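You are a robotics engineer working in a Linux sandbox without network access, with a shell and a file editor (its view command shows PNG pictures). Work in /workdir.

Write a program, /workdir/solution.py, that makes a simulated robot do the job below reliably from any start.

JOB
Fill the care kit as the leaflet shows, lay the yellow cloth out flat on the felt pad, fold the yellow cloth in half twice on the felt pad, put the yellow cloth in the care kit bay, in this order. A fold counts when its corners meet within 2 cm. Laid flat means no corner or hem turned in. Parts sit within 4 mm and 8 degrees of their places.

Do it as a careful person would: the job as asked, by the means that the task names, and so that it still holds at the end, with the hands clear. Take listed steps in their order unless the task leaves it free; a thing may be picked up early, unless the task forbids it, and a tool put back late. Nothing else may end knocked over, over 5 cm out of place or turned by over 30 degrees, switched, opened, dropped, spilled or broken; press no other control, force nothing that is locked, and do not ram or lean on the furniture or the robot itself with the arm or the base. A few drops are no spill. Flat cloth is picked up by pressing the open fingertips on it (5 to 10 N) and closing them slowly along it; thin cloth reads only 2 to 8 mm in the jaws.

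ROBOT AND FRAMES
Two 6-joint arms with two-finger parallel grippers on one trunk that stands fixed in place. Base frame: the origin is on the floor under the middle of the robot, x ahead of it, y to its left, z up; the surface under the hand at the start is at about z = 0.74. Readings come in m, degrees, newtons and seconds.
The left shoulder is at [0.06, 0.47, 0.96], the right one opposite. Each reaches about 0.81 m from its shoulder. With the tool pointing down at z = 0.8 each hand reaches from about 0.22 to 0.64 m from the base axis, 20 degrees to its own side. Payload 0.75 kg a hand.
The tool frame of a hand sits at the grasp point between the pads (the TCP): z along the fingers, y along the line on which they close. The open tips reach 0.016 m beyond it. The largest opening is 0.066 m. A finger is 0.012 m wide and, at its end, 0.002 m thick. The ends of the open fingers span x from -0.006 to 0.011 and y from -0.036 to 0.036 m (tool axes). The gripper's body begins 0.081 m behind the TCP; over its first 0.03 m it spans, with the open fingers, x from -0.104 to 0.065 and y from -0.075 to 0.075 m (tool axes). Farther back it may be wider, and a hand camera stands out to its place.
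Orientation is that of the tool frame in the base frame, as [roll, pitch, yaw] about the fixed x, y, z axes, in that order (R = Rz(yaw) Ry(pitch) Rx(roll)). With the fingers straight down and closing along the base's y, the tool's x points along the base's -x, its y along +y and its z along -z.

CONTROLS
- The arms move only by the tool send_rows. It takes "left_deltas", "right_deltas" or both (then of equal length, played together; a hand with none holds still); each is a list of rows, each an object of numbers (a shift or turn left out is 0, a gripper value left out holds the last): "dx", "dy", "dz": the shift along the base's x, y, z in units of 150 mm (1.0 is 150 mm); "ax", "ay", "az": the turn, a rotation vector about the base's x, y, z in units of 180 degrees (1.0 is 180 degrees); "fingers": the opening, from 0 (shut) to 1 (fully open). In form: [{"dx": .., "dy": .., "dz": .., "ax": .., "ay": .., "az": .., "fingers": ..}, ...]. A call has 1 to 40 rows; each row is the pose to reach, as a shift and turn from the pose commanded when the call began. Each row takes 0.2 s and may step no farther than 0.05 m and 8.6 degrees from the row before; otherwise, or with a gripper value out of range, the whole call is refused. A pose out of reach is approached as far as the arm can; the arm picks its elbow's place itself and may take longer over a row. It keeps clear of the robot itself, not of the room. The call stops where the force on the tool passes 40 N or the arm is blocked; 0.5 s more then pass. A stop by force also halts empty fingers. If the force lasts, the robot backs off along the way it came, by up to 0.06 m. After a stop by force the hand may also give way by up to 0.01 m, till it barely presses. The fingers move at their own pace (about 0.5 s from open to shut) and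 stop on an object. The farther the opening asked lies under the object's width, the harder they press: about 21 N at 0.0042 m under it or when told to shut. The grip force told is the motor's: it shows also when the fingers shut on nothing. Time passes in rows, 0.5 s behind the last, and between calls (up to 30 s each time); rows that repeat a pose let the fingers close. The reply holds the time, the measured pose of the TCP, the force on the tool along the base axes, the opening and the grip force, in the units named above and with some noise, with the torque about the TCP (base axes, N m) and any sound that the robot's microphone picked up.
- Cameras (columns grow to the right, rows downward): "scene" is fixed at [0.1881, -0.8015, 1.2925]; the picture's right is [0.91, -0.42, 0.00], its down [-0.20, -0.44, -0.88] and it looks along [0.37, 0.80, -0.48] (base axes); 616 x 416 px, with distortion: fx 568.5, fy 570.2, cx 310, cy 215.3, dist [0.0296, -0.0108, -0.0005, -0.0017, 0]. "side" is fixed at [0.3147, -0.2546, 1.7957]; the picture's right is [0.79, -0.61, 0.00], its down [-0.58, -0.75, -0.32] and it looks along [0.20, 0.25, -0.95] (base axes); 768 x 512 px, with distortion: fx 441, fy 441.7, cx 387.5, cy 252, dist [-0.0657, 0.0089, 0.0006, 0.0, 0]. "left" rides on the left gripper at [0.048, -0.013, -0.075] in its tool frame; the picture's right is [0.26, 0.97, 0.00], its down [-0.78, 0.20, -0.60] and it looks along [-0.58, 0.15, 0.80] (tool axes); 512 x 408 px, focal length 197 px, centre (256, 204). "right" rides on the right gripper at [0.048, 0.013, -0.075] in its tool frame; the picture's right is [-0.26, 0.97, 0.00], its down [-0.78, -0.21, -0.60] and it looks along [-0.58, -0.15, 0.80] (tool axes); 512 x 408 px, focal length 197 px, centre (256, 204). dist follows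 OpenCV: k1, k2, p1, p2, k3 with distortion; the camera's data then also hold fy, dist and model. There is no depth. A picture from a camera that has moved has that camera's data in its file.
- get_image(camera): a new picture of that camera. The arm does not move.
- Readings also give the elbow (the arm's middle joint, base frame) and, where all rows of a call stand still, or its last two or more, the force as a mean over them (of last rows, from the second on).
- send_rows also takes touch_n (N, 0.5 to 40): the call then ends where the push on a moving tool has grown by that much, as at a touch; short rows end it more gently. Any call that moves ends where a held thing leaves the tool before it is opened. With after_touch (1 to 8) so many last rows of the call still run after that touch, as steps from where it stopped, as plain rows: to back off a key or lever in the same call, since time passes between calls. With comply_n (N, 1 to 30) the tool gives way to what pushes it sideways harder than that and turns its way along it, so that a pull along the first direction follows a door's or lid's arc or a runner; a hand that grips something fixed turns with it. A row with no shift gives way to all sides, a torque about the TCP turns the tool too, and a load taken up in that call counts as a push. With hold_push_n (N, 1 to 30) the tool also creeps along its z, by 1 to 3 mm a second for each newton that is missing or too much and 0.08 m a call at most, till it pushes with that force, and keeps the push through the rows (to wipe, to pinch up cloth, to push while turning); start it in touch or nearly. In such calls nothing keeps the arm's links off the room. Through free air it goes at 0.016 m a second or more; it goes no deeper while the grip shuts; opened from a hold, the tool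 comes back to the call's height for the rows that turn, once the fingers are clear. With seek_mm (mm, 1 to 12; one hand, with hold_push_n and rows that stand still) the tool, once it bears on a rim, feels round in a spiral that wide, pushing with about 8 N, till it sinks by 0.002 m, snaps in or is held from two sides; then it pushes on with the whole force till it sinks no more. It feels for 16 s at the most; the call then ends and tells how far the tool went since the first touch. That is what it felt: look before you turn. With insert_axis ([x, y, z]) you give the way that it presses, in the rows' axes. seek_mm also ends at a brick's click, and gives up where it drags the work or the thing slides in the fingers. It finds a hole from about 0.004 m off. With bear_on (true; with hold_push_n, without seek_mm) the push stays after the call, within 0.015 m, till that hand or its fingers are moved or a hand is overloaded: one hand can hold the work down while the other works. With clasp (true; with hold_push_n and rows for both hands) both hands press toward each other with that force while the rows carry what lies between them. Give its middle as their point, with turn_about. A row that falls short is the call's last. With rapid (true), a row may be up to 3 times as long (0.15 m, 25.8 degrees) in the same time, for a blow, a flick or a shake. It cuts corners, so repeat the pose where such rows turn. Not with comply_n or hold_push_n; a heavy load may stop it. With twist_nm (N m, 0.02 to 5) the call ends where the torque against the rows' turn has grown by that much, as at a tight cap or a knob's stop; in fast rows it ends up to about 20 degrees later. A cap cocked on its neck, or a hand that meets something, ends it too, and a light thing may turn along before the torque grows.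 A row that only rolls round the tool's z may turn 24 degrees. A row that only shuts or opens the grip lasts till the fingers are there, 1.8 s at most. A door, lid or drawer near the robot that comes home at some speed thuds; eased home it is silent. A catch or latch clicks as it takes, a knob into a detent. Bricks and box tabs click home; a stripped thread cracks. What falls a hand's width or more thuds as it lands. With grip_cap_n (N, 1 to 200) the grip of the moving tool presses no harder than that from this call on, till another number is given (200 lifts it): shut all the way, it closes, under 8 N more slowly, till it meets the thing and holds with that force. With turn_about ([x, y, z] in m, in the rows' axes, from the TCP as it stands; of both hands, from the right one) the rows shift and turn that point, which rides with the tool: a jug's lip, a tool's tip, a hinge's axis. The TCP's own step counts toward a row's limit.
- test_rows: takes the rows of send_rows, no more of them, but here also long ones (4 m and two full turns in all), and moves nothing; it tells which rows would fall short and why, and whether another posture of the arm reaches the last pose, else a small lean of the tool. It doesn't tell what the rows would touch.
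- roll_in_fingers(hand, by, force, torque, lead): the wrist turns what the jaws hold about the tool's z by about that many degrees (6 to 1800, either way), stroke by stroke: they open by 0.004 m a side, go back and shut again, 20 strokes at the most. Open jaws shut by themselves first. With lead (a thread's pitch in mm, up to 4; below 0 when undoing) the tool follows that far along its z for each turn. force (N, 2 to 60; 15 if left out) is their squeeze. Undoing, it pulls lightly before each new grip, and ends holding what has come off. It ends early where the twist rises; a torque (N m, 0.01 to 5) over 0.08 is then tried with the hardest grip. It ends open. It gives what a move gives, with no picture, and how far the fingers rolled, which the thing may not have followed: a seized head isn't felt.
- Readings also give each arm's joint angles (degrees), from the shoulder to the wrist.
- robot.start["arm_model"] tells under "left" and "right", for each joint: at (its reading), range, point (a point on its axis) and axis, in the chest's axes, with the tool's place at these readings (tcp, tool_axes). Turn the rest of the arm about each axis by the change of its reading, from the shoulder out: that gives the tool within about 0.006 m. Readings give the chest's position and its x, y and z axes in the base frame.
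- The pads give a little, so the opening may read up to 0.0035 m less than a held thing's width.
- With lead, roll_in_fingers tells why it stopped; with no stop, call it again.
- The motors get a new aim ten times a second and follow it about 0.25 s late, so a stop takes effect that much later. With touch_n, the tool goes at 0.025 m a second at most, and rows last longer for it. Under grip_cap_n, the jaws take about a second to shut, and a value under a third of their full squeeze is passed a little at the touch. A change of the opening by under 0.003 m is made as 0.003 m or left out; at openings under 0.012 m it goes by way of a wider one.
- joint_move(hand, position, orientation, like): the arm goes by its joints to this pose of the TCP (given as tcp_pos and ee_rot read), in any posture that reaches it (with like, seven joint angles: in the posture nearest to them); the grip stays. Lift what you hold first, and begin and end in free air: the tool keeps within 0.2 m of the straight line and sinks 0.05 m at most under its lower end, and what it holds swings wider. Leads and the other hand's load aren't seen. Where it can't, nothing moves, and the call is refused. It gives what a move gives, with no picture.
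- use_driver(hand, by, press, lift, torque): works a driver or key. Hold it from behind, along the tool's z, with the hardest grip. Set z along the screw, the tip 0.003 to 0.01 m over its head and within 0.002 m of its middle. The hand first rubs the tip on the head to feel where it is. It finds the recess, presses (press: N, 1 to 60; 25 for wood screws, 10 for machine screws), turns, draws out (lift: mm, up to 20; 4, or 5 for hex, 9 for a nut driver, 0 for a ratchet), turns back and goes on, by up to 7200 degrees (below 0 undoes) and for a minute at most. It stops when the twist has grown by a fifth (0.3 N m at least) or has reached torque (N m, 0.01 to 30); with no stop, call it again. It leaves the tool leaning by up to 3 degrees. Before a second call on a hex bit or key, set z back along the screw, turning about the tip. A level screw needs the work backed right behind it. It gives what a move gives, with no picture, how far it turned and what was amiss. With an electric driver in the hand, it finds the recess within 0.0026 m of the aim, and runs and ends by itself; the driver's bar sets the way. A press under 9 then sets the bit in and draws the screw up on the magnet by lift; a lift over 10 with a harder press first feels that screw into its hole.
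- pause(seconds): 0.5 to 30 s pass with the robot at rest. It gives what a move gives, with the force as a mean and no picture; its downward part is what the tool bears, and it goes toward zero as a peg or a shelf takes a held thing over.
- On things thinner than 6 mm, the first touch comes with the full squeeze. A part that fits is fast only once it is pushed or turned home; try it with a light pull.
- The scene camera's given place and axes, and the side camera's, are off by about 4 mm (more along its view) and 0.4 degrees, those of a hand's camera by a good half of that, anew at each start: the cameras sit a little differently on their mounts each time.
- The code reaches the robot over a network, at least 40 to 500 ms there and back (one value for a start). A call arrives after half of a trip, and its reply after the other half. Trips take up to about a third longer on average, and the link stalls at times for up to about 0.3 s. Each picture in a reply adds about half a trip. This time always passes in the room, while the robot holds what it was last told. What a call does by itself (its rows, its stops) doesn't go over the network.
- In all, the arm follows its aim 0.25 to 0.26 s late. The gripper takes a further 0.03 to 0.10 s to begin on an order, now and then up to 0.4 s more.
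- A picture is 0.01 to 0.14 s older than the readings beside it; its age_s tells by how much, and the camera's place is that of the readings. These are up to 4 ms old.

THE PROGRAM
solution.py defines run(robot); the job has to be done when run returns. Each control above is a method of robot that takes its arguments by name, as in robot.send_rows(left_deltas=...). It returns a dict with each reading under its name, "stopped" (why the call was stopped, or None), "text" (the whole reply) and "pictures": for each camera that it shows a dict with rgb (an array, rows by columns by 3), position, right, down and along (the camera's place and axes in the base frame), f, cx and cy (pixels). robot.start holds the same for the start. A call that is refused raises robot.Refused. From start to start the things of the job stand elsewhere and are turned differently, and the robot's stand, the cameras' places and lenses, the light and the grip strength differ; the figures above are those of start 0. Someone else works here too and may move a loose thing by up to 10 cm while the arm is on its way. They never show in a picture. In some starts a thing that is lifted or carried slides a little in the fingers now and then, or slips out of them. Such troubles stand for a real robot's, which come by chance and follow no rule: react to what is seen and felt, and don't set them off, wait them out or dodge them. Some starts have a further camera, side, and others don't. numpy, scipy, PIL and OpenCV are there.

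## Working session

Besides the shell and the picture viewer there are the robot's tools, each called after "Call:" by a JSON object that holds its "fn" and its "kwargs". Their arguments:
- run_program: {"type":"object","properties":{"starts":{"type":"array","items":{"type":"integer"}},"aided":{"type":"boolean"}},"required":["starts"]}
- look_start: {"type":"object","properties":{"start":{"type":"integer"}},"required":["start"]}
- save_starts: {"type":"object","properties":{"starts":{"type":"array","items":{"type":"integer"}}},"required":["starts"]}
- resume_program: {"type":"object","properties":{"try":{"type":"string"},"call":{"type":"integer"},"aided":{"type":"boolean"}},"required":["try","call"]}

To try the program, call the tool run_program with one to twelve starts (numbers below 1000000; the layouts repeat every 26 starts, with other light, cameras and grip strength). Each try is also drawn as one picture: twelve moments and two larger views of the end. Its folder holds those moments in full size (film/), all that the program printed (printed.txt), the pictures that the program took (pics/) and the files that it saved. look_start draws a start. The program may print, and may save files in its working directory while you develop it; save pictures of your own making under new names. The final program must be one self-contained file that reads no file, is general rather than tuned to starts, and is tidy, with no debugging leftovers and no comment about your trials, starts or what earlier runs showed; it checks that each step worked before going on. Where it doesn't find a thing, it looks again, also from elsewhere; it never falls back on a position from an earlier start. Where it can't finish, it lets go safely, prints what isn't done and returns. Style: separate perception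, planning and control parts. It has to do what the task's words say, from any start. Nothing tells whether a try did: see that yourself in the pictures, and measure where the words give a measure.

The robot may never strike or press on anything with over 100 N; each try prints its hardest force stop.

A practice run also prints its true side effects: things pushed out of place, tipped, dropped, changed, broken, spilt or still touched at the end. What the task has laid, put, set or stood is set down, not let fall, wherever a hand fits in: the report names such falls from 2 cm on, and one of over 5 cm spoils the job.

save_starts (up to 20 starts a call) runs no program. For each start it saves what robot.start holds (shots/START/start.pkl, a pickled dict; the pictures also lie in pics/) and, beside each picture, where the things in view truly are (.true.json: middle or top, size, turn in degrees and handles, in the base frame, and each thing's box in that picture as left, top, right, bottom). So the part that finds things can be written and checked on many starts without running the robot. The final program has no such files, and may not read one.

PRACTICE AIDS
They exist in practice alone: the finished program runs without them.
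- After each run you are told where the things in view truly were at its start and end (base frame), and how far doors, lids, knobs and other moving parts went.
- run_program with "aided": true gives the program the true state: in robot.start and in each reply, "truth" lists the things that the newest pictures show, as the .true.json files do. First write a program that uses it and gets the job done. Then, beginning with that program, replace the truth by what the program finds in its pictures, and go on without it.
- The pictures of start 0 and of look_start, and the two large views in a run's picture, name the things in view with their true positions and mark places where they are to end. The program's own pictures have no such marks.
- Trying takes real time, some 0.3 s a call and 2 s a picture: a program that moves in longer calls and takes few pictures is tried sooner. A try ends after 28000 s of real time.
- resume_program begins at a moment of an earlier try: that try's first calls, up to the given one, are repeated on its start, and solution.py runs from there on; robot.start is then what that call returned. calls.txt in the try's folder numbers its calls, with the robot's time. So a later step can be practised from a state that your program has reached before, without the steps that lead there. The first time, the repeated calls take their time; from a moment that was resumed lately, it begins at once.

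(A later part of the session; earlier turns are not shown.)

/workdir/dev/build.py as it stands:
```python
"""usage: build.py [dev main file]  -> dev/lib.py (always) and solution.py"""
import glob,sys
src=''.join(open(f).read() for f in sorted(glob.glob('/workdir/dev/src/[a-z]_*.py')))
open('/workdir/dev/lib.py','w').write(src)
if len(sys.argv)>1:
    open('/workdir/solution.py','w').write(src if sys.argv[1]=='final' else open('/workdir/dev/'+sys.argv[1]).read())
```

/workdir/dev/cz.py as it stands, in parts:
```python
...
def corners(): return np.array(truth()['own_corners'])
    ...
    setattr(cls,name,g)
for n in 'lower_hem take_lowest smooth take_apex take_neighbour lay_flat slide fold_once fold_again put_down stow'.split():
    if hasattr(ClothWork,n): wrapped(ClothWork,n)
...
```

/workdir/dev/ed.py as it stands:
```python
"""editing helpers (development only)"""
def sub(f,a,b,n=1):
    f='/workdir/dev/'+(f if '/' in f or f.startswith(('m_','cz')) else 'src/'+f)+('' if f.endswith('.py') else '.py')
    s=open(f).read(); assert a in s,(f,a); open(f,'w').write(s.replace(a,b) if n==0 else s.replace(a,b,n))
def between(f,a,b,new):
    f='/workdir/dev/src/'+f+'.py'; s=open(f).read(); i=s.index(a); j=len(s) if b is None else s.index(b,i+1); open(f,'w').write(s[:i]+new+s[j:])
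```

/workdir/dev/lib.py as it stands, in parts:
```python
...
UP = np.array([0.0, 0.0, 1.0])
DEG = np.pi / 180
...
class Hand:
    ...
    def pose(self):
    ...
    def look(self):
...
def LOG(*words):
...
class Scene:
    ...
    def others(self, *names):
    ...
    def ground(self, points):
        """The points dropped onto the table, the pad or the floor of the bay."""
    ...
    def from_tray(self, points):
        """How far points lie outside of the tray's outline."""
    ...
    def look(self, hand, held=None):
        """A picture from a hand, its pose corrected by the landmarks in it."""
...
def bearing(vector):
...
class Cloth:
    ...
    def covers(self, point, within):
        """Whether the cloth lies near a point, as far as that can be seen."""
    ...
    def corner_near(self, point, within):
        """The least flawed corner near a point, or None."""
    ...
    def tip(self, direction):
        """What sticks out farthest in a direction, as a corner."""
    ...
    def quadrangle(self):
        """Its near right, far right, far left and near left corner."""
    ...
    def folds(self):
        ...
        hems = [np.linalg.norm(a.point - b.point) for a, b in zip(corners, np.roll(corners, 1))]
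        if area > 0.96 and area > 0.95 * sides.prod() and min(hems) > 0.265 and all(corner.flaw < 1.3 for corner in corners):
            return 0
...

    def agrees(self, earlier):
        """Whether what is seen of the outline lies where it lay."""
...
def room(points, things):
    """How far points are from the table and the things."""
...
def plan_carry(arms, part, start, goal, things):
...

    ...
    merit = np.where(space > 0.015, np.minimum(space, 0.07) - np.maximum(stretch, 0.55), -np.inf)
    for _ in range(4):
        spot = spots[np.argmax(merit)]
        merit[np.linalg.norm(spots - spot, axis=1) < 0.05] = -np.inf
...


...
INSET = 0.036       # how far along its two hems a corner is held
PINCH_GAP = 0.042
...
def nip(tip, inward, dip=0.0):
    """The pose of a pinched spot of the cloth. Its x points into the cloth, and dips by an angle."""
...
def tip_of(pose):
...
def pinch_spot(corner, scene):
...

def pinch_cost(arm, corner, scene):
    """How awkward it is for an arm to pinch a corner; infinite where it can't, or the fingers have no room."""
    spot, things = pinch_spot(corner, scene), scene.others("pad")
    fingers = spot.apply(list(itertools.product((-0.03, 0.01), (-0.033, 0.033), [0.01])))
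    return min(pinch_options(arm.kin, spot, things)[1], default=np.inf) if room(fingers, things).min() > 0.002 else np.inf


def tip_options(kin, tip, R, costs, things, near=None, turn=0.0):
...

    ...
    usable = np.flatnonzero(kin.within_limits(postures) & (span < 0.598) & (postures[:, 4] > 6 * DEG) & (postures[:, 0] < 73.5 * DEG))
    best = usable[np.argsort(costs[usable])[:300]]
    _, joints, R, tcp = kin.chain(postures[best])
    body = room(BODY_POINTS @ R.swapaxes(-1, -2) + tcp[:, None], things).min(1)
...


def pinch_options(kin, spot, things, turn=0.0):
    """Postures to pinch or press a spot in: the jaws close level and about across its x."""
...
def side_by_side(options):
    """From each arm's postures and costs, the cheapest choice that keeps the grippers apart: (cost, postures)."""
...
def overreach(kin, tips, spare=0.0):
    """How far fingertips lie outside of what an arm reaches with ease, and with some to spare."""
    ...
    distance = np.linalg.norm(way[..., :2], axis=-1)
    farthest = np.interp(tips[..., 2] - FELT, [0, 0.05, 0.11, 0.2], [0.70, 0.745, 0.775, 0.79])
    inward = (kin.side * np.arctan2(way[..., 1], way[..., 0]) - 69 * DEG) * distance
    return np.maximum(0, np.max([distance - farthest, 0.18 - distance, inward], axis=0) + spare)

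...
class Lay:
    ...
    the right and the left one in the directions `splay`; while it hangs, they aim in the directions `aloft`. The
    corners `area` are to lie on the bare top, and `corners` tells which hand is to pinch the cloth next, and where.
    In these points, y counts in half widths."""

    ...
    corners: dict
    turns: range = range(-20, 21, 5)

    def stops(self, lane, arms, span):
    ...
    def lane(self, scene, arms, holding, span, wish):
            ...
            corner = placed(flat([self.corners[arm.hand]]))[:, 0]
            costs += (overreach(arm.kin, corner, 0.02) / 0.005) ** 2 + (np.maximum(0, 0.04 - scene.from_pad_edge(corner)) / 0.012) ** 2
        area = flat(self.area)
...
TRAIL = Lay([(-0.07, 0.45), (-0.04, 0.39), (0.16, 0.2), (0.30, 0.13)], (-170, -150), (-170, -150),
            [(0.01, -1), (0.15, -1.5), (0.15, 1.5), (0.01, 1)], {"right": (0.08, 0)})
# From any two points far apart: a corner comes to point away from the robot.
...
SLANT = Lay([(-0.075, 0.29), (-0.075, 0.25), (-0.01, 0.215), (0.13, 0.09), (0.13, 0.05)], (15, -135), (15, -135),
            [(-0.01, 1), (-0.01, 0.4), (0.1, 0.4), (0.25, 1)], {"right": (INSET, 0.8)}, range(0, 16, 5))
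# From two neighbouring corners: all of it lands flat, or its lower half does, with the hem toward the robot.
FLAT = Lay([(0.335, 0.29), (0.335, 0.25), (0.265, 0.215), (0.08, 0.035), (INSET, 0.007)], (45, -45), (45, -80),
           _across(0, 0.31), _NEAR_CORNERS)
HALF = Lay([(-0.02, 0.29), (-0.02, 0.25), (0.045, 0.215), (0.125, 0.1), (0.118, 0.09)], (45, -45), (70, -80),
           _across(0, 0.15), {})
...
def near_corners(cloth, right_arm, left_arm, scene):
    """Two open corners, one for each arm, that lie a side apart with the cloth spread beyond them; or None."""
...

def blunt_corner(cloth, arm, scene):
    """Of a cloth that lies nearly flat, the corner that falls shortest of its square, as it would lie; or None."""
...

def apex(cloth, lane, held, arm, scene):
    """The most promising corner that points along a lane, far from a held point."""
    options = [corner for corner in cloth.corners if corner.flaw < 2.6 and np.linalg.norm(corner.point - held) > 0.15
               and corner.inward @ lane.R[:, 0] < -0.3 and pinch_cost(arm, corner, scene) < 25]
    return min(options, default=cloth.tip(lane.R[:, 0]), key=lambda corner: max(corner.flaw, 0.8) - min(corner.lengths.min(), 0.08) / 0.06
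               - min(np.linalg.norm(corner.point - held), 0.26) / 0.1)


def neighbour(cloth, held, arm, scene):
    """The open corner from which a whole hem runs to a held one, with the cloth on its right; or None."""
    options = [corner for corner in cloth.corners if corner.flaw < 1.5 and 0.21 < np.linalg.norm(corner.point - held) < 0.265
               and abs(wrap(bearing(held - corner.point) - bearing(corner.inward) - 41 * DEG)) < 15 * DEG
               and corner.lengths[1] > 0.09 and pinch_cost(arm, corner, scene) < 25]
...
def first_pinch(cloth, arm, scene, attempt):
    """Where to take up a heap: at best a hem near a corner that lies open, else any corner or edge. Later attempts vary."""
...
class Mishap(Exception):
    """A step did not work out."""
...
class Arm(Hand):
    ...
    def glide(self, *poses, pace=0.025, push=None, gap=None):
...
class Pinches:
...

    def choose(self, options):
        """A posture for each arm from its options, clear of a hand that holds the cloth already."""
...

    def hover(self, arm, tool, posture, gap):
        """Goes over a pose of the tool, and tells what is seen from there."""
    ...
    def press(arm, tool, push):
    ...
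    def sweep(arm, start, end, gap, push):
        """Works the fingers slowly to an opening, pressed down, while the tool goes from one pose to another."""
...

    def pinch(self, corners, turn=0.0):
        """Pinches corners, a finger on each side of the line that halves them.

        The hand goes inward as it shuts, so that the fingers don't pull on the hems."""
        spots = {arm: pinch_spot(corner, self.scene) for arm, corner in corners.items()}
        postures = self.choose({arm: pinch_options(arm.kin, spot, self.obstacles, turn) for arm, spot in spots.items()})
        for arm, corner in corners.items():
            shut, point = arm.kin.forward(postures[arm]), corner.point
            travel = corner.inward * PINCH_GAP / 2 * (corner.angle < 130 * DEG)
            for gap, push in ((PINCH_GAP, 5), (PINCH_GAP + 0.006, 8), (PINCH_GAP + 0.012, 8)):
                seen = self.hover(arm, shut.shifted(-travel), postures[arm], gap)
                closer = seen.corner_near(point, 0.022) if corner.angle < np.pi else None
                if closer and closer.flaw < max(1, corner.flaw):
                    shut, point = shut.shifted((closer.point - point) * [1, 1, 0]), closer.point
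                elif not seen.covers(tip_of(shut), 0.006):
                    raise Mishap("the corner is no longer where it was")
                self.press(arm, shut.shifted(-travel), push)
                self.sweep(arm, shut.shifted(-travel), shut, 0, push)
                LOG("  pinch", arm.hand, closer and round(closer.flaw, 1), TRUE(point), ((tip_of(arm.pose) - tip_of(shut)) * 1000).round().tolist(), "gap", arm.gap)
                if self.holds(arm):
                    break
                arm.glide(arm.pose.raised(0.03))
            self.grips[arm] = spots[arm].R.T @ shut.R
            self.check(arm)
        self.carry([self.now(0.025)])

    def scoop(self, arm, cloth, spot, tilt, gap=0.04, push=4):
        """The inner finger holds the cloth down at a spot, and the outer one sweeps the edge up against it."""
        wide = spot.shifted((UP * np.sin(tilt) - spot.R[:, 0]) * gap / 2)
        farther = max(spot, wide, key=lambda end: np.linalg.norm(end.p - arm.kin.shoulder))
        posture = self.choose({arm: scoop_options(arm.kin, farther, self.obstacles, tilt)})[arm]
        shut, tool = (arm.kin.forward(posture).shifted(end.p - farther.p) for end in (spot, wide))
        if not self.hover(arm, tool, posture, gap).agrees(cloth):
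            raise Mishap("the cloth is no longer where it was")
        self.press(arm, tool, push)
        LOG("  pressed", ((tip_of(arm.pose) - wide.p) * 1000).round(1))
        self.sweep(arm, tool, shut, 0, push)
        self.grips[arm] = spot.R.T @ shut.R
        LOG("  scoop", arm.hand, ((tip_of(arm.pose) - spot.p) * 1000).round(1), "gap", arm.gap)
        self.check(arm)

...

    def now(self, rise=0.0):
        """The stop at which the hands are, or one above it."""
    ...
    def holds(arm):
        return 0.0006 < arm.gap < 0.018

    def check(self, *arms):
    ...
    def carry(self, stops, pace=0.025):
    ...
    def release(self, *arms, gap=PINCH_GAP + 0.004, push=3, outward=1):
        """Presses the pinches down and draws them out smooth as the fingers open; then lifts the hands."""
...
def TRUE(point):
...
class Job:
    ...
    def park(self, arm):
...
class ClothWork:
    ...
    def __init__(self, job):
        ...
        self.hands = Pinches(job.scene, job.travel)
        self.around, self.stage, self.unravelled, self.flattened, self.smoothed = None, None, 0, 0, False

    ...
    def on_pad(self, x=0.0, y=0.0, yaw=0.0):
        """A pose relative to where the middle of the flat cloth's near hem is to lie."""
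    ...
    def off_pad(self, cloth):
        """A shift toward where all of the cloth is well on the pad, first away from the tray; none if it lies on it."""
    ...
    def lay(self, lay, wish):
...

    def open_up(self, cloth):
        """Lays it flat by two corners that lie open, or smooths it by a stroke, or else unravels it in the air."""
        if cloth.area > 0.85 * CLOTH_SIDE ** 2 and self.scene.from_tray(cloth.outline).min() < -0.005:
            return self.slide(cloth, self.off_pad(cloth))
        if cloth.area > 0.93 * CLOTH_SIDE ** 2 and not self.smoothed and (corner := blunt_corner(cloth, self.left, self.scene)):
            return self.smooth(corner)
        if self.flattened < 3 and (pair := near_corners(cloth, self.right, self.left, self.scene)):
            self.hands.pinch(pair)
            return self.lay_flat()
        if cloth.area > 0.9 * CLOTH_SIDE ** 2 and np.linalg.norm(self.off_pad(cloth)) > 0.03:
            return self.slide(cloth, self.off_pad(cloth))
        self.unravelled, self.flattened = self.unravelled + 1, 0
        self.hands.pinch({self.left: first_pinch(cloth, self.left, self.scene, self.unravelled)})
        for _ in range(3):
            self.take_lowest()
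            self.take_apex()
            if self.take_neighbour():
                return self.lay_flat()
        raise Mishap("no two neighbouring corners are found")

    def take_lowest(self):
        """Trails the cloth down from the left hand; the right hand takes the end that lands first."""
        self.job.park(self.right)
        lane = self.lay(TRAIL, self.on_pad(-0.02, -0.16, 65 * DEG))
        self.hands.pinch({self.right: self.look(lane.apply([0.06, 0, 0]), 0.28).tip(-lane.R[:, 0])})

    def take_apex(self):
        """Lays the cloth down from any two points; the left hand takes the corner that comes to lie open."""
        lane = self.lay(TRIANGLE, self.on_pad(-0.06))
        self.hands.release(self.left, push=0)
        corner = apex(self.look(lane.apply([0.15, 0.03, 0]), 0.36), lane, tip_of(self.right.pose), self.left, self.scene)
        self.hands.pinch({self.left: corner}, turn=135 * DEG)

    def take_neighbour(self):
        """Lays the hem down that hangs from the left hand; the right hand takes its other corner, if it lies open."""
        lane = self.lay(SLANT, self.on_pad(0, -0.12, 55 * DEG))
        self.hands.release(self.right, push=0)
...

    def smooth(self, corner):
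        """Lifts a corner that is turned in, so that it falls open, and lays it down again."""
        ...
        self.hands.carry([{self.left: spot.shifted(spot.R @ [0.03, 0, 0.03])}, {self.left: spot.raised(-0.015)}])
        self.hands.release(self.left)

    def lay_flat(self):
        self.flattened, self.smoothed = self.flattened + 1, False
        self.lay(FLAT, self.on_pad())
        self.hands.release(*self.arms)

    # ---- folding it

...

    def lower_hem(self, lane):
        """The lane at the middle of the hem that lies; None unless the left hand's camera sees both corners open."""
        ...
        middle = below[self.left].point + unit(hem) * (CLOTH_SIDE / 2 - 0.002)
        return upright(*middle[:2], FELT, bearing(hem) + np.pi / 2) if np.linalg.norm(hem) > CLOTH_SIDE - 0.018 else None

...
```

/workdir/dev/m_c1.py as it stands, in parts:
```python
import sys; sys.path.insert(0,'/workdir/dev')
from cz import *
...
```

```bash
cd /workdir/dev; cat > /tmp/e1.py <<'EOF'
from ed import *
sub('d_zcloth',"""    best = usable[np.argsort(costs[usable])[:300]]
""","""    ranks = np.unique(np.geomspace(1, 4000, 600).astype(int)) - 1
    best = usable[np.argsort(costs[usable])[ranks[ranks < len(usable)]]]
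""")
sub('d_zcloth',"""def pinch_cost(arm, corner, scene):
    \"\"\"How awkward it is for an arm to pinch a corner; infinite where it can't, or the fingers have no room.\"\"\"
    spot, things = pinch_spot(corner, scene), scene.others("pad")
    fingers = spot.apply(list(itertools.product((-0.03, 0.01), (-0.033, 0.033), [0.01])))
    return min(pinch_options(arm.kin, spot, things)[1], default=np.inf) if room(fingers, things).min() > 0.002 else np.inf
""","""def pinch_stroke(corner, scene):
    \"\"\"The spots at which a pinch begins and ends. At a corner the hand goes inward as it shuts, not to pull on the hems.\"\"\"
    spot = pinch_spot(corner, scene)
    return spot.shifted(-corner.inward * PINCH_GAP / 2 * (corner.angle < 130 * DEG)), spot


def farthest(kin, spots):
    return max(spots, key=lambda spot: np.linalg.norm(spot.p - kin.shoulder))


def pinch_cost(arm, corner, scene):
    \"\"\"How awkward it is for an arm to pinch a corner; infinite where it can't, or the fingers have no room.\"\"\"
    stroke, things = pinch_stroke(corner, scene), scene.others("pad")
    fingers = stroke[1].apply(list(itertools.product((-0.03, 0.01), (-0.033, 0.033), [0.01])))
    costs = pinch_options(arm.kin, farthest(arm.kin, stroke), things)[1]
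    return min(costs, default=np.inf) if room(fingers, things).min() > 0.002 else np.inf
""")
sub('d_zcloth',"""    farthest = np.interp(tips[..., 2] - FELT, [0, 0.05, 0.11, 0.2], [0.70, 0.745, 0.775, 0.79])
""","""    limit = np.interp(tips[..., 2] - FELT, [0, 0.05, 0.11, 0.2], [0.70, 0.745, 0.775, 0.79])
""")
sub('d_zcloth',"distance - farthest,","distance - limit,")
sub('d_zcloth',"""`corners` tells which hand is to pinch the cloth next, and where.
    In these points, y counts in half widths.\"\"\"""","""`corners` tells which hand is to pinch the cloth next, and where,
    give or take `spare`. In these points, y counts in half widths.\"\"\"""")
sub('d_zcloth',"""    turns: range = range(-20, 21, 5)
""","""    spare: float = 0.02
    turns: range = range(-20, 21, 5)
""")
sub('d_zcloth',"overreach(arm.kin, corner, 0.02)","overreach(arm.kin, corner, self.spare)")
sub('d_zcloth',"""{"right": (0.08, 0)})""","""{"right": (0.15, 0)}, 0.03)""")
sub('d_zcloth',"""{"right": (INSET, 0.8)}, range(0, 16, 5))""","""{"right": (INSET, 0.8)}, 0.045, range(0, 16, 5))""")
between('d_zcloth',"def blunt_corner(","def neighbour(",'''def apex(cloth, lane, held, arm, scene):
    """The most promising corner that points along a lane, far from a held point."""
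    def cost(corner):
        distance = np.linalg.norm(corner.point - held)
        return max(corner.flaw, 0.8) - min(corner.lengths.min(), 0.08) / 0.06 + max(0, abs(distance - 0.22) - 0.04) / 0.04

    options = [corner for corner in cloth.corners if corner.flaw < 2.6 and np.linalg.norm(corner.point - held) > 0.15
               and lane.local(corner.point)[0] > 0.1 and corner.inward @ lane.R[:, 0] < -0.3 and pinch_cost(arm, corner, scene) < 25]
    return min(options, key=cost, default=cloth.tip(lane.R[:, 0]))


''')
between('e_zcloth',"    def choose(self","    def hover(",'''    def choose(self, strokes, options, *arguments):
        """For each arm a posture, and the poses of its tool along a stroke, clear of a hand that holds the cloth already."""
        ends = {arm: farthest(arm.kin, stroke) for arm, stroke in strokes.items()}
        cost, postures = side_by_side({arm: (arm.posture[None], np.zeros(1)) for arm in self.grips}
                                      | {arm: options(arm.kin, end, self.obstacles, *arguments) for arm, end in ends.items()})
        if not np.isfinite(cost):
            raise Mishap("the cloth is out of reach")
        LOG("  choose", round(cost, 1), [(postures[arm] / DEG).round().tolist() for arm in strokes])
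        return {arm: (postures[arm], *[arm.kin.forward(postures[arm]).shifted(spot.p - ends[arm].p) for spot in stroke])
                for arm, stroke in strokes.items()}

''')
between('e_zcloth',"    def pinch(self","    def now(",'''    def pinch(self, corners, turn=0.0):
        """Pinches corners, a finger on each side of the line that halves them."""
        strokes = {arm: pinch_stroke(corner, self.scene) for arm, corner in corners.items()}
        for arm, (posture, wide, shut) in self.choose(strokes, pinch_options, turn).items():
            corner, shift = corners[arm], np.zeros(3)
            for gap, push in ((PINCH_GAP, 5), (PINCH_GAP + 0.006, 8), (PINCH_GAP + 0.012, 8)):
                seen = self.hover(arm, wide.shifted(shift), posture, gap)
                closer = seen.corner_near(corner.point + shift, 0.022) if corner.angle < np.pi else None
                if closer and closer.flaw < max(1, corner.flaw):
                    shift = (closer.point - corner.point) * [1, 1, 0]
                elif not seen.covers(tip_of(shut) + shift, 0.006):
                    raise Mishap("the corner is no longer where it was")
                self.press(arm, wide.shifted(shift), push)
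                self.sweep(arm, wide.shifted(shift), shut.shifted(shift), 0, push)
                LOG("  pinch", arm.hand, closer and round(closer.flaw, 1), TRUE(corner.point + shift), ((tip_of(arm.pose) - tip_of(shut) - shift) * 1000).round().tolist(), "gap", arm.gap)
                if self.holds(arm):
                    break
                arm.glide(arm.pose.raised(0.03))
            self.grips[arm] = strokes[arm][1].R.T @ shut.R
            self.check(arm)
        self.carry([self.now(0.025)])

    def scoop(self, arm, cloth, spot, tilt, gap=0.04, push=4):
        """The inner finger holds the cloth down at a spot, and the outer one sweeps the edge up against it."""
        stroke = spot.shifted((UP * np.sin(tilt) - spot.R[:, 0]) * gap / 2), spot
        posture, wide, shut = self.choose({arm: stroke}, scoop_options, tilt)[arm]
        if not self.hover(arm, wide, posture, gap).agrees(cloth):
            raise Mishap("the cloth is no longer where it was")
        self.press(arm, wide, push)
        self.sweep(arm, wide, shut, 0, push)
        self.grips[arm] = spot.R.T @ shut.R
        LOG("  scoop", arm.hand, ((tip_of(arm.pose) - spot.p) * 1000).round(1), "gap", arm.gap)
        self.check(arm)

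    def slide(self, arm, cloth, start, end, push=3):
        """Draws the cloth along under the open fingertips."""
        stroke = [nip(self.scene.ground(point), bearing(end - start)) for point in (start, end)]
        posture, first, last = self.choose({arm: stroke}, pinch_options)[arm]
        if not self.hover(arm, first, posture, OPENING).agrees(cloth):
            raise Mishap("the cloth is no longer where it was")
        self.press(arm, first, push)
        arm.glide(last, pace=0.012, push=-UP * push)
        arm.glide(arm.pose.raised(0.01), arm.pose.raised(0.06))

''')
sub('e_zcloth',"0.0006 < arm.gap","0.001 < arm.gap")
between('g_cloth',"    def open_up(","    def take_apex(",'''    def open_up(self, cloth):
        """Draws a nearly flat cloth back, which unrolls what is turned under; lays it by two open corners; or unravels it."""
        nearly_flat = cloth.area > 0.85 * CLOTH_SIDE ** 2
        if nearly_flat and self.scene.from_tray(cloth.outline).min() < -0.005:
            return self.slide(cloth, self.off_pad(cloth) * [0, 1, 0] + [0, 0.02, 0])
        pair = near_corners(cloth, self.right, self.left, self.scene)
        leeway = min(cloth.outline[:, 0].min() - max(self.scene.table_edge, 0.24) - 0.02, 0.09)
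        if nearly_flat and not self.drawn and leeway > 0.04 and all(corner.flaw < 1.3 for corner in cloth.quadrangle()[::3]):
            self.drawn = True
            return self.slide(cloth, np.array([-leeway, 0, 0]))
        if pair and self.flattened < 3:
            self.flattened += 1
            self.hands.pinch(pair)
            return self.lay_flat()
        self.unravelled, self.flattened = self.unravelled + 1, 0
        self.hands.pinch({self.left: first_pinch(cloth, self.left, self.scene, self.unravelled)})
        for _ in range(3):
            self.take_lowest()
            self.take_apex()
            if self.take_neighbour():
                return self.lay_flat()
        raise Mishap("no two neighbouring corners are found")

    def take_lowest(self):
        """Trails the cloth down from the left hand; the right hand takes the end that lands first."""
        self.job.park(self.right)
        for limit in (1.3, np.inf):
            lane = self.lay(TRAIL, upright(0.28, 0, TABLE, 82 * DEG))
            corner = self.look(lane.apply([0.08, 0, 0]), 0.28).tip(-lane.R[:, 0])
            LOG("  tip", lane.local(corner.point).round(2), round(corner.flaw, 1), round(pinch_cost(self.right, corner, self.scene), 1))
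            if corner.flaw <= limit and pinch_cost(self.right, corner, self.scene) < 25:
                break
            self.job.park(self.right)
        self.hands.pinch({self.right: corner})

''')
sub('g_cloth',"""        self.hands.release(self.left, push=0)
        corner = apex""","""        self.hands.release(self.left)
        corner = apex""")
between('g_cloth',"    def smooth(","    # ---- folding it",'''    def lay_flat(self):
        self.drawn = False
        self.lay(FLAT, self.on_pad())
        self.hands.release(*self.arms)

''')
sub('g_cloth',"self.around, self.stage, self.unravelled, self.flattened, self.smoothed = None, None, 0, 0, False","self.around, self.stage, self.unravelled, self.flattened, self.drawn = None, None, 0, 0, False")
sub('g_cloth',"""        for _ in range(4):
            if hem := self.lower_hem(self.lay(HALF, self.on_pad(0.02, 0.01))):""","""        for shortest in (0.262, 0.256, 0.256, 0.256):
            if hem := self.lower_hem(self.lay(HALF, self.on_pad(0.02, 0.01)), shortest):""")
sub('g_cloth',"def lower_hem(self, lane):","def lower_hem(self, lane, shortest):")
sub('g_cloth',"np.linalg.norm(hem) > CLOTH_SIDE - 0.018","np.linalg.norm(hem) > shortest")
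sub('c_sight',"if area > 0.96 and area > 0.95 * sides.prod() and min(hems) > 0.265 and all(corner.flaw < 1.3 for corner in corners):","if area > 0.93 and min(hems) > 0.258 and all(corner.flaw < 1.6 for corner in corners):")
sub('cz',"take_lowest smooth take_apex","take_lowest take_apex")
EOF
PYTHONPATH=. python /tmp/e1.py && python build.py m_c1.py && cat o_map.py && cat src/b_models.py
```

```text
from off import *
lib.LOG=lambda *a:None
for s in (0,1,2,3,4,5,6,8,9,10,13,16):
    J,L=job(f'100_start{s}'); W=J.W
    for a in J.arms: a.kin.limits[0,1]=77*DEG
    out=[]
    for p in PARTS: J.scene.riders[p.name]=p.seat
    for lay,hold,span,wish in ((TRAIL,[J.left],0,W.on_pad(-.02,-.16,65*DEG)),(SLANT,J.arms,.2,W.on_pad(0,-.12,55*DEG)),(FLAT,J.arms,.2,W.on_pad())):
        lane=lay.lane(J.scene,J.arms,hold,span,wish)
        o=f'{lane.p[:2].round(2)} {lane.yaw/DEG:.0f}'
        if lay is TRAIL: o+=' '+str([round(min(pinch_options(J.right.kin,lane@nip([x,0,0],0),J.scene.others('pad'))[1],default=99)) for x in (.03,.07,.11,.15)])
        if lay is SLANT: o+=' '+str([round(min(pinch_options(J.right.kin,lane@nip([.036,y,0],-52*DEG),J.scene.others('pad'))[1],default=99)) for y in (.08,.105,.13)])
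        out.append(o)
    print(s,W.pad.p[:2].round(2),J.scene.things['tray'].pose.p[:2].round(2),round(J.scene.table_edge,2),*out,sep=' | ')
e=[e for e in L if e['tag']=='lay_flat'][-1]; c=Cloth([view(J,e)],J.scene); print(c.folds(),blunt_corner(c,J.left,J.scene))


# ======================================================================================
# Models: the shapes and colours of the things of the job, and of the gripper
# ======================================================================================

TABLE = 0.74
WORK_AREA = np.array([[0.24, -0.66], [0.90, 0.66]])
TABLE_COLOUR = np.array([120.0, 150.0, 176.0])

# Mean and spread of log(red / green), log(blue / green) and log(brightness), with the table at TABLE_COLOUR.
MATERIALS = {
    "table": ([-0.20, 0.15, 5.02], [0.030, 0.022, 0.20]),
    "felt": ([-0.02, -0.01, 4.70], [0.028, 0.028, 0.15]),
    "wood": ([0.20, -0.31, 5.12], [0.080, 0.075, 0.33]),
    "cork": ([0.16, -0.29, 5.10], [0.060, 0.090, 0.33]),
    "paper": ([0.00, -0.03, 5.42], [0.030, 0.040, 0.17]),
    "label": ([0.00, -0.03, 5.00], [0.035, 0.035, 0.42]),
    "cloth": ([0.19, -0.91, 5.02], [0.055, 0.200, 0.25]),
    "amber": ([0.42, -0.40, 4.35], [0.170, 0.300, 0.35]),
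    "black": ([-0.02, -0.02, 3.95], [0.050, 0.050, 0.40]),
    "lid": ([-0.38, -0.16, 4.62], [0.110, 0.060, 0.28]),
    "steel": ([-0.11, 0.06, 4.62], [0.080, 0.070, 0.25]),
    "handle": ([0.40, -0.28, 4.28], [0.110, 0.160, 0.25]),
    "brass": ([0.19, -0.62, 4.55], [0.080, 0.180, 0.20]),
    "bristle": ([0.04, -0.17, 5.28], [0.050, 0.090, 0.25]),
    "green": ([-0.22, -0.20, 4.85], [0.045, 0.035, 0.30]),
    "cream": ([0.04, -0.24, 5.12], [0.045, 0.100, 0.35]),
    "orange": ([0.47, -0.60, 4.70], [0.100, 0.150, 0.35]),
    "red": ([0.68, -0.17, 4.35], [0.170, 0.090, 0.35]),
}


@dataclass
class Outline:
    """Points on edges. `contrast` weighs the colours so that they rise toward an edge's left, seen
    from above; where it is zero, any change of colour counts."""

    points: np.ndarray
    along: np.ndarray
    contrast: np.ndarray

    def where(self, keep):
        return Outline(self.points[keep], self.along[keep], self.contrast[keep])

    @staticmethod
    def of_lines(corners, spacing, contrast=(0, 0, 0)):
        points, along = [], []
        for a, b in zip(corners[:-1], corners[1:]):
            count = max(1, round(np.linalg.norm(b - a) / spacing))
            points += [a + (b - a) * (i + 1) / (count + 1) for i in range(count)]
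            along += [unit(b - a)] * count
        return Outline(np.array(points), np.array(along), np.tile(np.array(contrast, float), (len(points), 1)))

    @staticmethod
    def join(outlines):
        return Outline(*[np.vstack([getattr(o, name) for o in outlines]) for name in ("points", "along", "contrast")])


@dataclass
class Solid:
    """An upright prism. `half` is (radius,) or the half sides of a rectangle. Its lower and upper rims
    show as edges, set in by their bevels, unless those are None."""

    material: str
    bottom: float
    top: float
    half: tuple
    centre: tuple = (0.0, 0.0)
    bevels: tuple = (0.0003, 0.0003)

    @property
    def round(self):
        return len(self.half) == 1

    def rim(self, height, inset=0.0):
        """The corners round the prism, anticlockwise, the first one repeated."""
        if self.round:
            angles = np.linspace(0, 2 * np.pi, 41)
            corners = np.c_[np.cos(angles), np.sin(angles)]
        else:
            corners = np.array([[1, 1], [-1, 1], [-1, -1], [1, -1], [1, 1]])
        return np.c_[corners * np.subtract(self.half, inset) + self.centre, np.full(len(corners), height)]

    def distance(self, points):
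        flat = np.abs(points[..., :2] - self.centre)
        if self.round:
            side = np.hypot(flat[..., 0], flat[..., 1]) - self.half[0]
        else:
            side = np.maximum(flat[..., 0] - self.half[0], flat[..., 1] - self.half[1])
        end = np.maximum(self.bottom - points[..., 2], points[..., 2] - self.top)
        return np.where((side > 0) & (end > 0), np.hypot(side, end), np.maximum(side, end))

    def skin(self, spacing):
        """Patches of the surface: their middles, and their outward normals times their areas."""
        points, faces = [], []
        rim = self.rim(0)[::2] if self.round else self.rim(0)
        layers = max(1, round((self.top - self.bottom) / spacing))
        for a, b in zip(rim[:-1], rim[1:]):
            count = max(1, round(np.linalg.norm(b - a) / spacing))
            for i, j in itertools.product(range(count), range(layers)):
                height = self.bottom + (self.top - self.bottom) * (j + 0.5) / layers
                points.append(a + (b - a) * (i + 0.5) / count + UP * height)
                faces.append(np.cross(b - a, UP) / count * (self.top - self.bottom) / layers)
        sides = 2 * np.resize(self.half, 2)
        counts = np.maximum(2, np.round(sides / spacing)).astype(int)
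        for cell in itertools.product(*map(range, counts)):
            place = ((np.array(cell) + 0.5) / counts - 0.5) * sides
            if not self.round or np.hypot(*place) < self.half[0]:
                points += [np.r_[place + self.centre, self.top], np.r_[place + self.centre, self.bottom]]
                faces += [UP * np.prod(sides / counts), -UP * np.prod(sides / counts)]
        return np.array(points), np.array(faces)

    def outline(self, eye, spacing):
        """The edges and outlines that face an eye."""
        inset = 0.0 if self.round else self.bevels[0]
        low, high = self.rim(self.bottom + 0.001, inset), self.rim(self.top - 0.001, inset)
        facing = (np.cross(np.diff(low, axis=0), UP) * (eye - low[:-1])).sum(1) > 0
        sides = (facing != np.roll(facing, 1)) | (facing & (not self.round))
        lines = [np.array([low[i], high[i]]) for i in np.flatnonzero(sides) if any(self.bevels)]
        for height, bevel, whole in zip((self.bottom, self.top), self.bevels, (eye[2] < self.bottom, eye[2] > self.top)):
            if bevel is not None:
                rim = self.rim(height, bevel)
                lines += [rim[i:i + 2] for i in np.flatnonzero(facing | whole)]
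        return [Outline.of_lines(line, spacing) for line in lines]


class Shape:
    """Solids stacked in a frame whose origin is the middle of the foot."""

    def __init__(self, solids, spacing=0.003, markings=None):
        self.solids, self.markings = solids, markings
        self.height = max(solid.top for solid in solids)
        self.radius = max(np.linalg.norm(solid.half) for solid in solids)
        self.extent = np.hypot(self.radius, self.height / 2)
        self.round = all(solid.round for solid in solids)
        self.corners = np.vstack([solid.rim(z) for solid in solids for z in (solid.bottom, solid.top)])
        self.skin = []
        for solid in solids:
            points, faces = solid.skin(spacing)
            bare = self.distance(points + 0.0005 * unit(faces)) > 0
            self.skin.append((solid.material, points[bare], faces[bare]))

    def distance(self, points):
        return np.min([solid.distance(points) for solid in self.solids], axis=0)

    def rests(self):
        """Its ways to lie on the table other than upright, as poses with its middle over the origin."""
        turns = [rot_y(np.pi / 2)]
        if self.round and self.height < self.radius:
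            turns.append(rot_y(np.pi))
        elif not self.round and len(set(self.solids[0].half)) > 1:
            turns.append(rot_y(np.pi / 2) @ rot_z(np.pi / 2))
        return [Pose(R, UP * (TABLE - (self.corners @ R[2]).min()) - R[:, 2] * [1, 1, 0] * self.height / 2) for R in turns]

    def outline(self, eye):
        return self.markings or Outline.join([line for solid in self.solids for line in solid.outline(eye, 0.0012)])


@dataclass
class Thing:
    shape: Shape
    pose: Pose

    def distance(self, points):
        return self.shape.distance(self.pose.local(points))

    @property
    def middle(self):
        return self.pose.apply(UP * self.shape.height / 2)

    @property
    def extent(self):
        return self.shape.extent


@dataclass
class Part:
    """A part of the kit, held at one of the heights `grips` over its foot. Its pocket is a hollow in
    the tray's frame, in which it stands turned by `turn`."""

    name: str
    shape: Shape
    grips: tuple
    pocket: Solid
    turn: float = 0.0
    swatch: tuple = None

    @property
    def symmetry(self):
        """The least turn about its axis that leaves it as it was; zero for a round part."""
        half = self.shape.solids[0].half
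        return 0.0 if self.shape.round else np.pi / 2 if half[0] == half[1] else np.pi

    @property
    def seat(self):
        return upright(*self.pocket.centre, self.pocket.bottom, self.turn)

    def width(self, azimuth, height):
        """What the fingers close on when they come from this azimuth."""
        half = next(solid.half for solid in self.shape.solids if solid.top >= height)
        return 2 * (half[0] if self.shape.round else np.abs([np.sin(azimuth), np.cos(azimuth)]) @ half)


TRAY_HEIGHT = 0.026
BAY = Solid("wood", 0.006, TRAY_HEIGHT, (0.088, 0.088), (-0.054, 0.0))


def _pocket(u, v, depth, *half):
    return Solid("wood", TRAY_HEIGHT - depth, TRAY_HEIGHT, half, (u, v))


def _stick(colour, v, swatch):
    shape = Shape([Solid(colour, 0, 0.056, (0.007, 0.007))])
    return Part(f"{colour} filler stick", shape, (0.049,), _pocket(0.068, v, 0.014, 0.0078, 0.0078), swatch=swatch)


def _turned(*layers):
    """A round shape from layers of (material, top, radius, lower bevel, upper bevel), in millimetres."""
    solids, bottom = [], 0.0
    for material, top, radius, *bevels in layers:
        bevels = tuple(None if bevel is None else bevel / 1000 for bevel in bevels)
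        solids.append(Solid(material, bottom, top / 1000, (radius / 1000,), bevels=bevels))
        bottom = top / 1000
    return Shape(solids)


# In the order of the leaflet. A stick's hole is the one beside the swatch of its colour.
PARTS = [
    Part("small oil bottle",
         _turned(("amber", 16.5, 17.2, 0.4, None), ("label", 51.2, 17.3, 0.01, 0.01), ("amber", 59, 17.1, None, None),
                 ("amber", 69.5, 13, None, None), ("black", 86, 10.4, 0.2, 1.5)),
         (0.047, 0.079), _pocket(0.116, 0.062, 0.014, 0.0179)),
    Part("beeswax tin", _turned(("steel", 15.6, 25.2, 0.3, None), ("lid", 23.4, 25.2, 0.2, 0.9)),
         (0.023,), _pocket(0.116, 0.002, 0.009, 0.026)),
    Part("round wax dauber",
         _turned(("handle", 37.7, 12.1, 0.4, 0.01), ("brass", 48, 12.2, None, None), ("bristle", 73, 12.6, None, 0.9)),
         (0.040, 0.062), _pocket(0.116, -0.060, 0.014, 0.01285)),
    Part("cork rubbing block", Shape([Solid("cork", 0, 0.032, (0.025, 0.014))]),
         (0.028,), _pocket(0.064, -0.056, 0.014, 0.015, 0.026), turn=np.pi / 2),
    _stick("cream", 0.074, (0, 0.5, 0.5)),
    _stick("orange", 0.047, (0, -0.3, -0.7)),
    _stick("red", 0.020, (0, -0.8, -0.2)),
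    _stick("black", -0.007, (-0.7, -0.3, 0)),
]


def _tray():
    body, darker = Solid("wood", 0, TRAY_HEIGHT, (0.150, 0.096)), (-0.5, -0.4, -0.1)
    lines = [Outline.of_lines(body.rim(TRAY_HEIGHT), 0.004, (1, 0, -0.3)),
             Outline.of_lines(BAY.rim(TRAY_HEIGHT), 0.004, darker)]
    for part in PARTS:
        lines.append(Outline.of_lines(part.pocket.rim(TRAY_HEIGHT), 0.0015, darker))
        if part.swatch:
            swatch = Solid("wood", 0, 0, (0.006, 0.008), (0.0483, part.pocket.centre[1]))
            lines.append(Outline.of_lines(swatch.rim(TRAY_HEIGHT), 0.002, part.swatch))
    return Shape([body], 0.012, Outline.join(lines))


def _pad():
    body = Solid("felt", 0, 0.003, (0.175, 0.185))
    return Shape([body], 0.02, Outline.of_lines(body.rim(body.top), 0.005, (0.3, -0.3, -1)))


TRAY = _tray()
PAD = _pad()
STICK_BLOCK = Shape([Solid("green", 0, 0.018, (0.048, 0.040))], 0.006)
STICK_HOLES = np.array([[u, v, 0.006] for u in (-0.025, 0.025) for v in (-0.021, 0.021)])
LEAFLET = Shape([Solid("paper", 0, 0.297, (0.015, 0.21), (0.015, 0))], 0.02)
LEAFLET_REST = Pose(rot_y(27 * DEG), UP * TABLE)
SHAPES = {"tray": TRAY, "pad": PAD, "leaflet": LEAFLET, "stick block": STICK_BLOCK} | {part.name: part.shape for part in PARTS}
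STANDING = upright(0, 0, TABLE)
FELT = TABLE + PAD.height
CLOTH_SIDE = 0.28

# One finger in the tool's frame, y counted from its inner face, as two convex pieces.
FINGER = [
    np.array([[7.3, 0.9, 17.3], [7.3, 3, 17.3], [-1.2, 0, 15.5], [-27.9, 7.8, -53.4], [18.1, 6.6, -37.4],
              [14, 14, -14], [19, 19, -30], [-28, 20, -53]]) / 1000,
    np.array([[18, 6.6, -37], [21, 19, -31], [22, 27, -35], [23, 36, -44], [24, 40, -56], [22, 7, -62],
              [-28, 7.8, -53], [-28, 60, -70], [-20, 8, -75]]) / 1000,
]
# The straight edges of the right hand's open fingers that its camera sees against the room.
FINGER_EDGES = np.array([[[-1.2, 32.9, 15.5], [-28.0, 40.5, -53.4]], [[-1.3, -32.9, 15.5], [-27.8, -40.9, -53.4]],
                         [[7.5, 36.1, 17.4], [14.5, 47.2, -13.8]], [[7.5, -36.1, 17.4], [14.4, -47.1, -13.9]]]) / 1000
# The rest of the gripper, as boxes from corner to corner: rail, camera, counterweight and motor.
GRIPPER = np.array([[[-30, -75, -105], [30, 75, -76]], [[30, -32, -105], [66, 32, -72]],
                    [[-118, -25, -140], [-30, 25, -90]], [[-34, -34, -200], [34, 34, -105]]]) / 1000
# The whole gripper as balls: x, y, z and radius.
BALLS = np.array([[0, -48, -90, 36], [0, 0, -90, 36], [0, 48, -90, 36], [46, 0, -89, 34], [-55, 0, -115, 34],
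                  [-95, 0, -115, 34], [0, 0, -135, 45], [0, 0, -185, 45], [0, 0, -50, 28]]) / 1000
FOREARM_RADIUS = 0.04
PADS = np.array([0.002, 0.0, 0.006])       # the point between the fingers that is laid on a part's axis
TIPS = np.array([0.003, 0.0, 0.0165])
OPENING = 0.066
```

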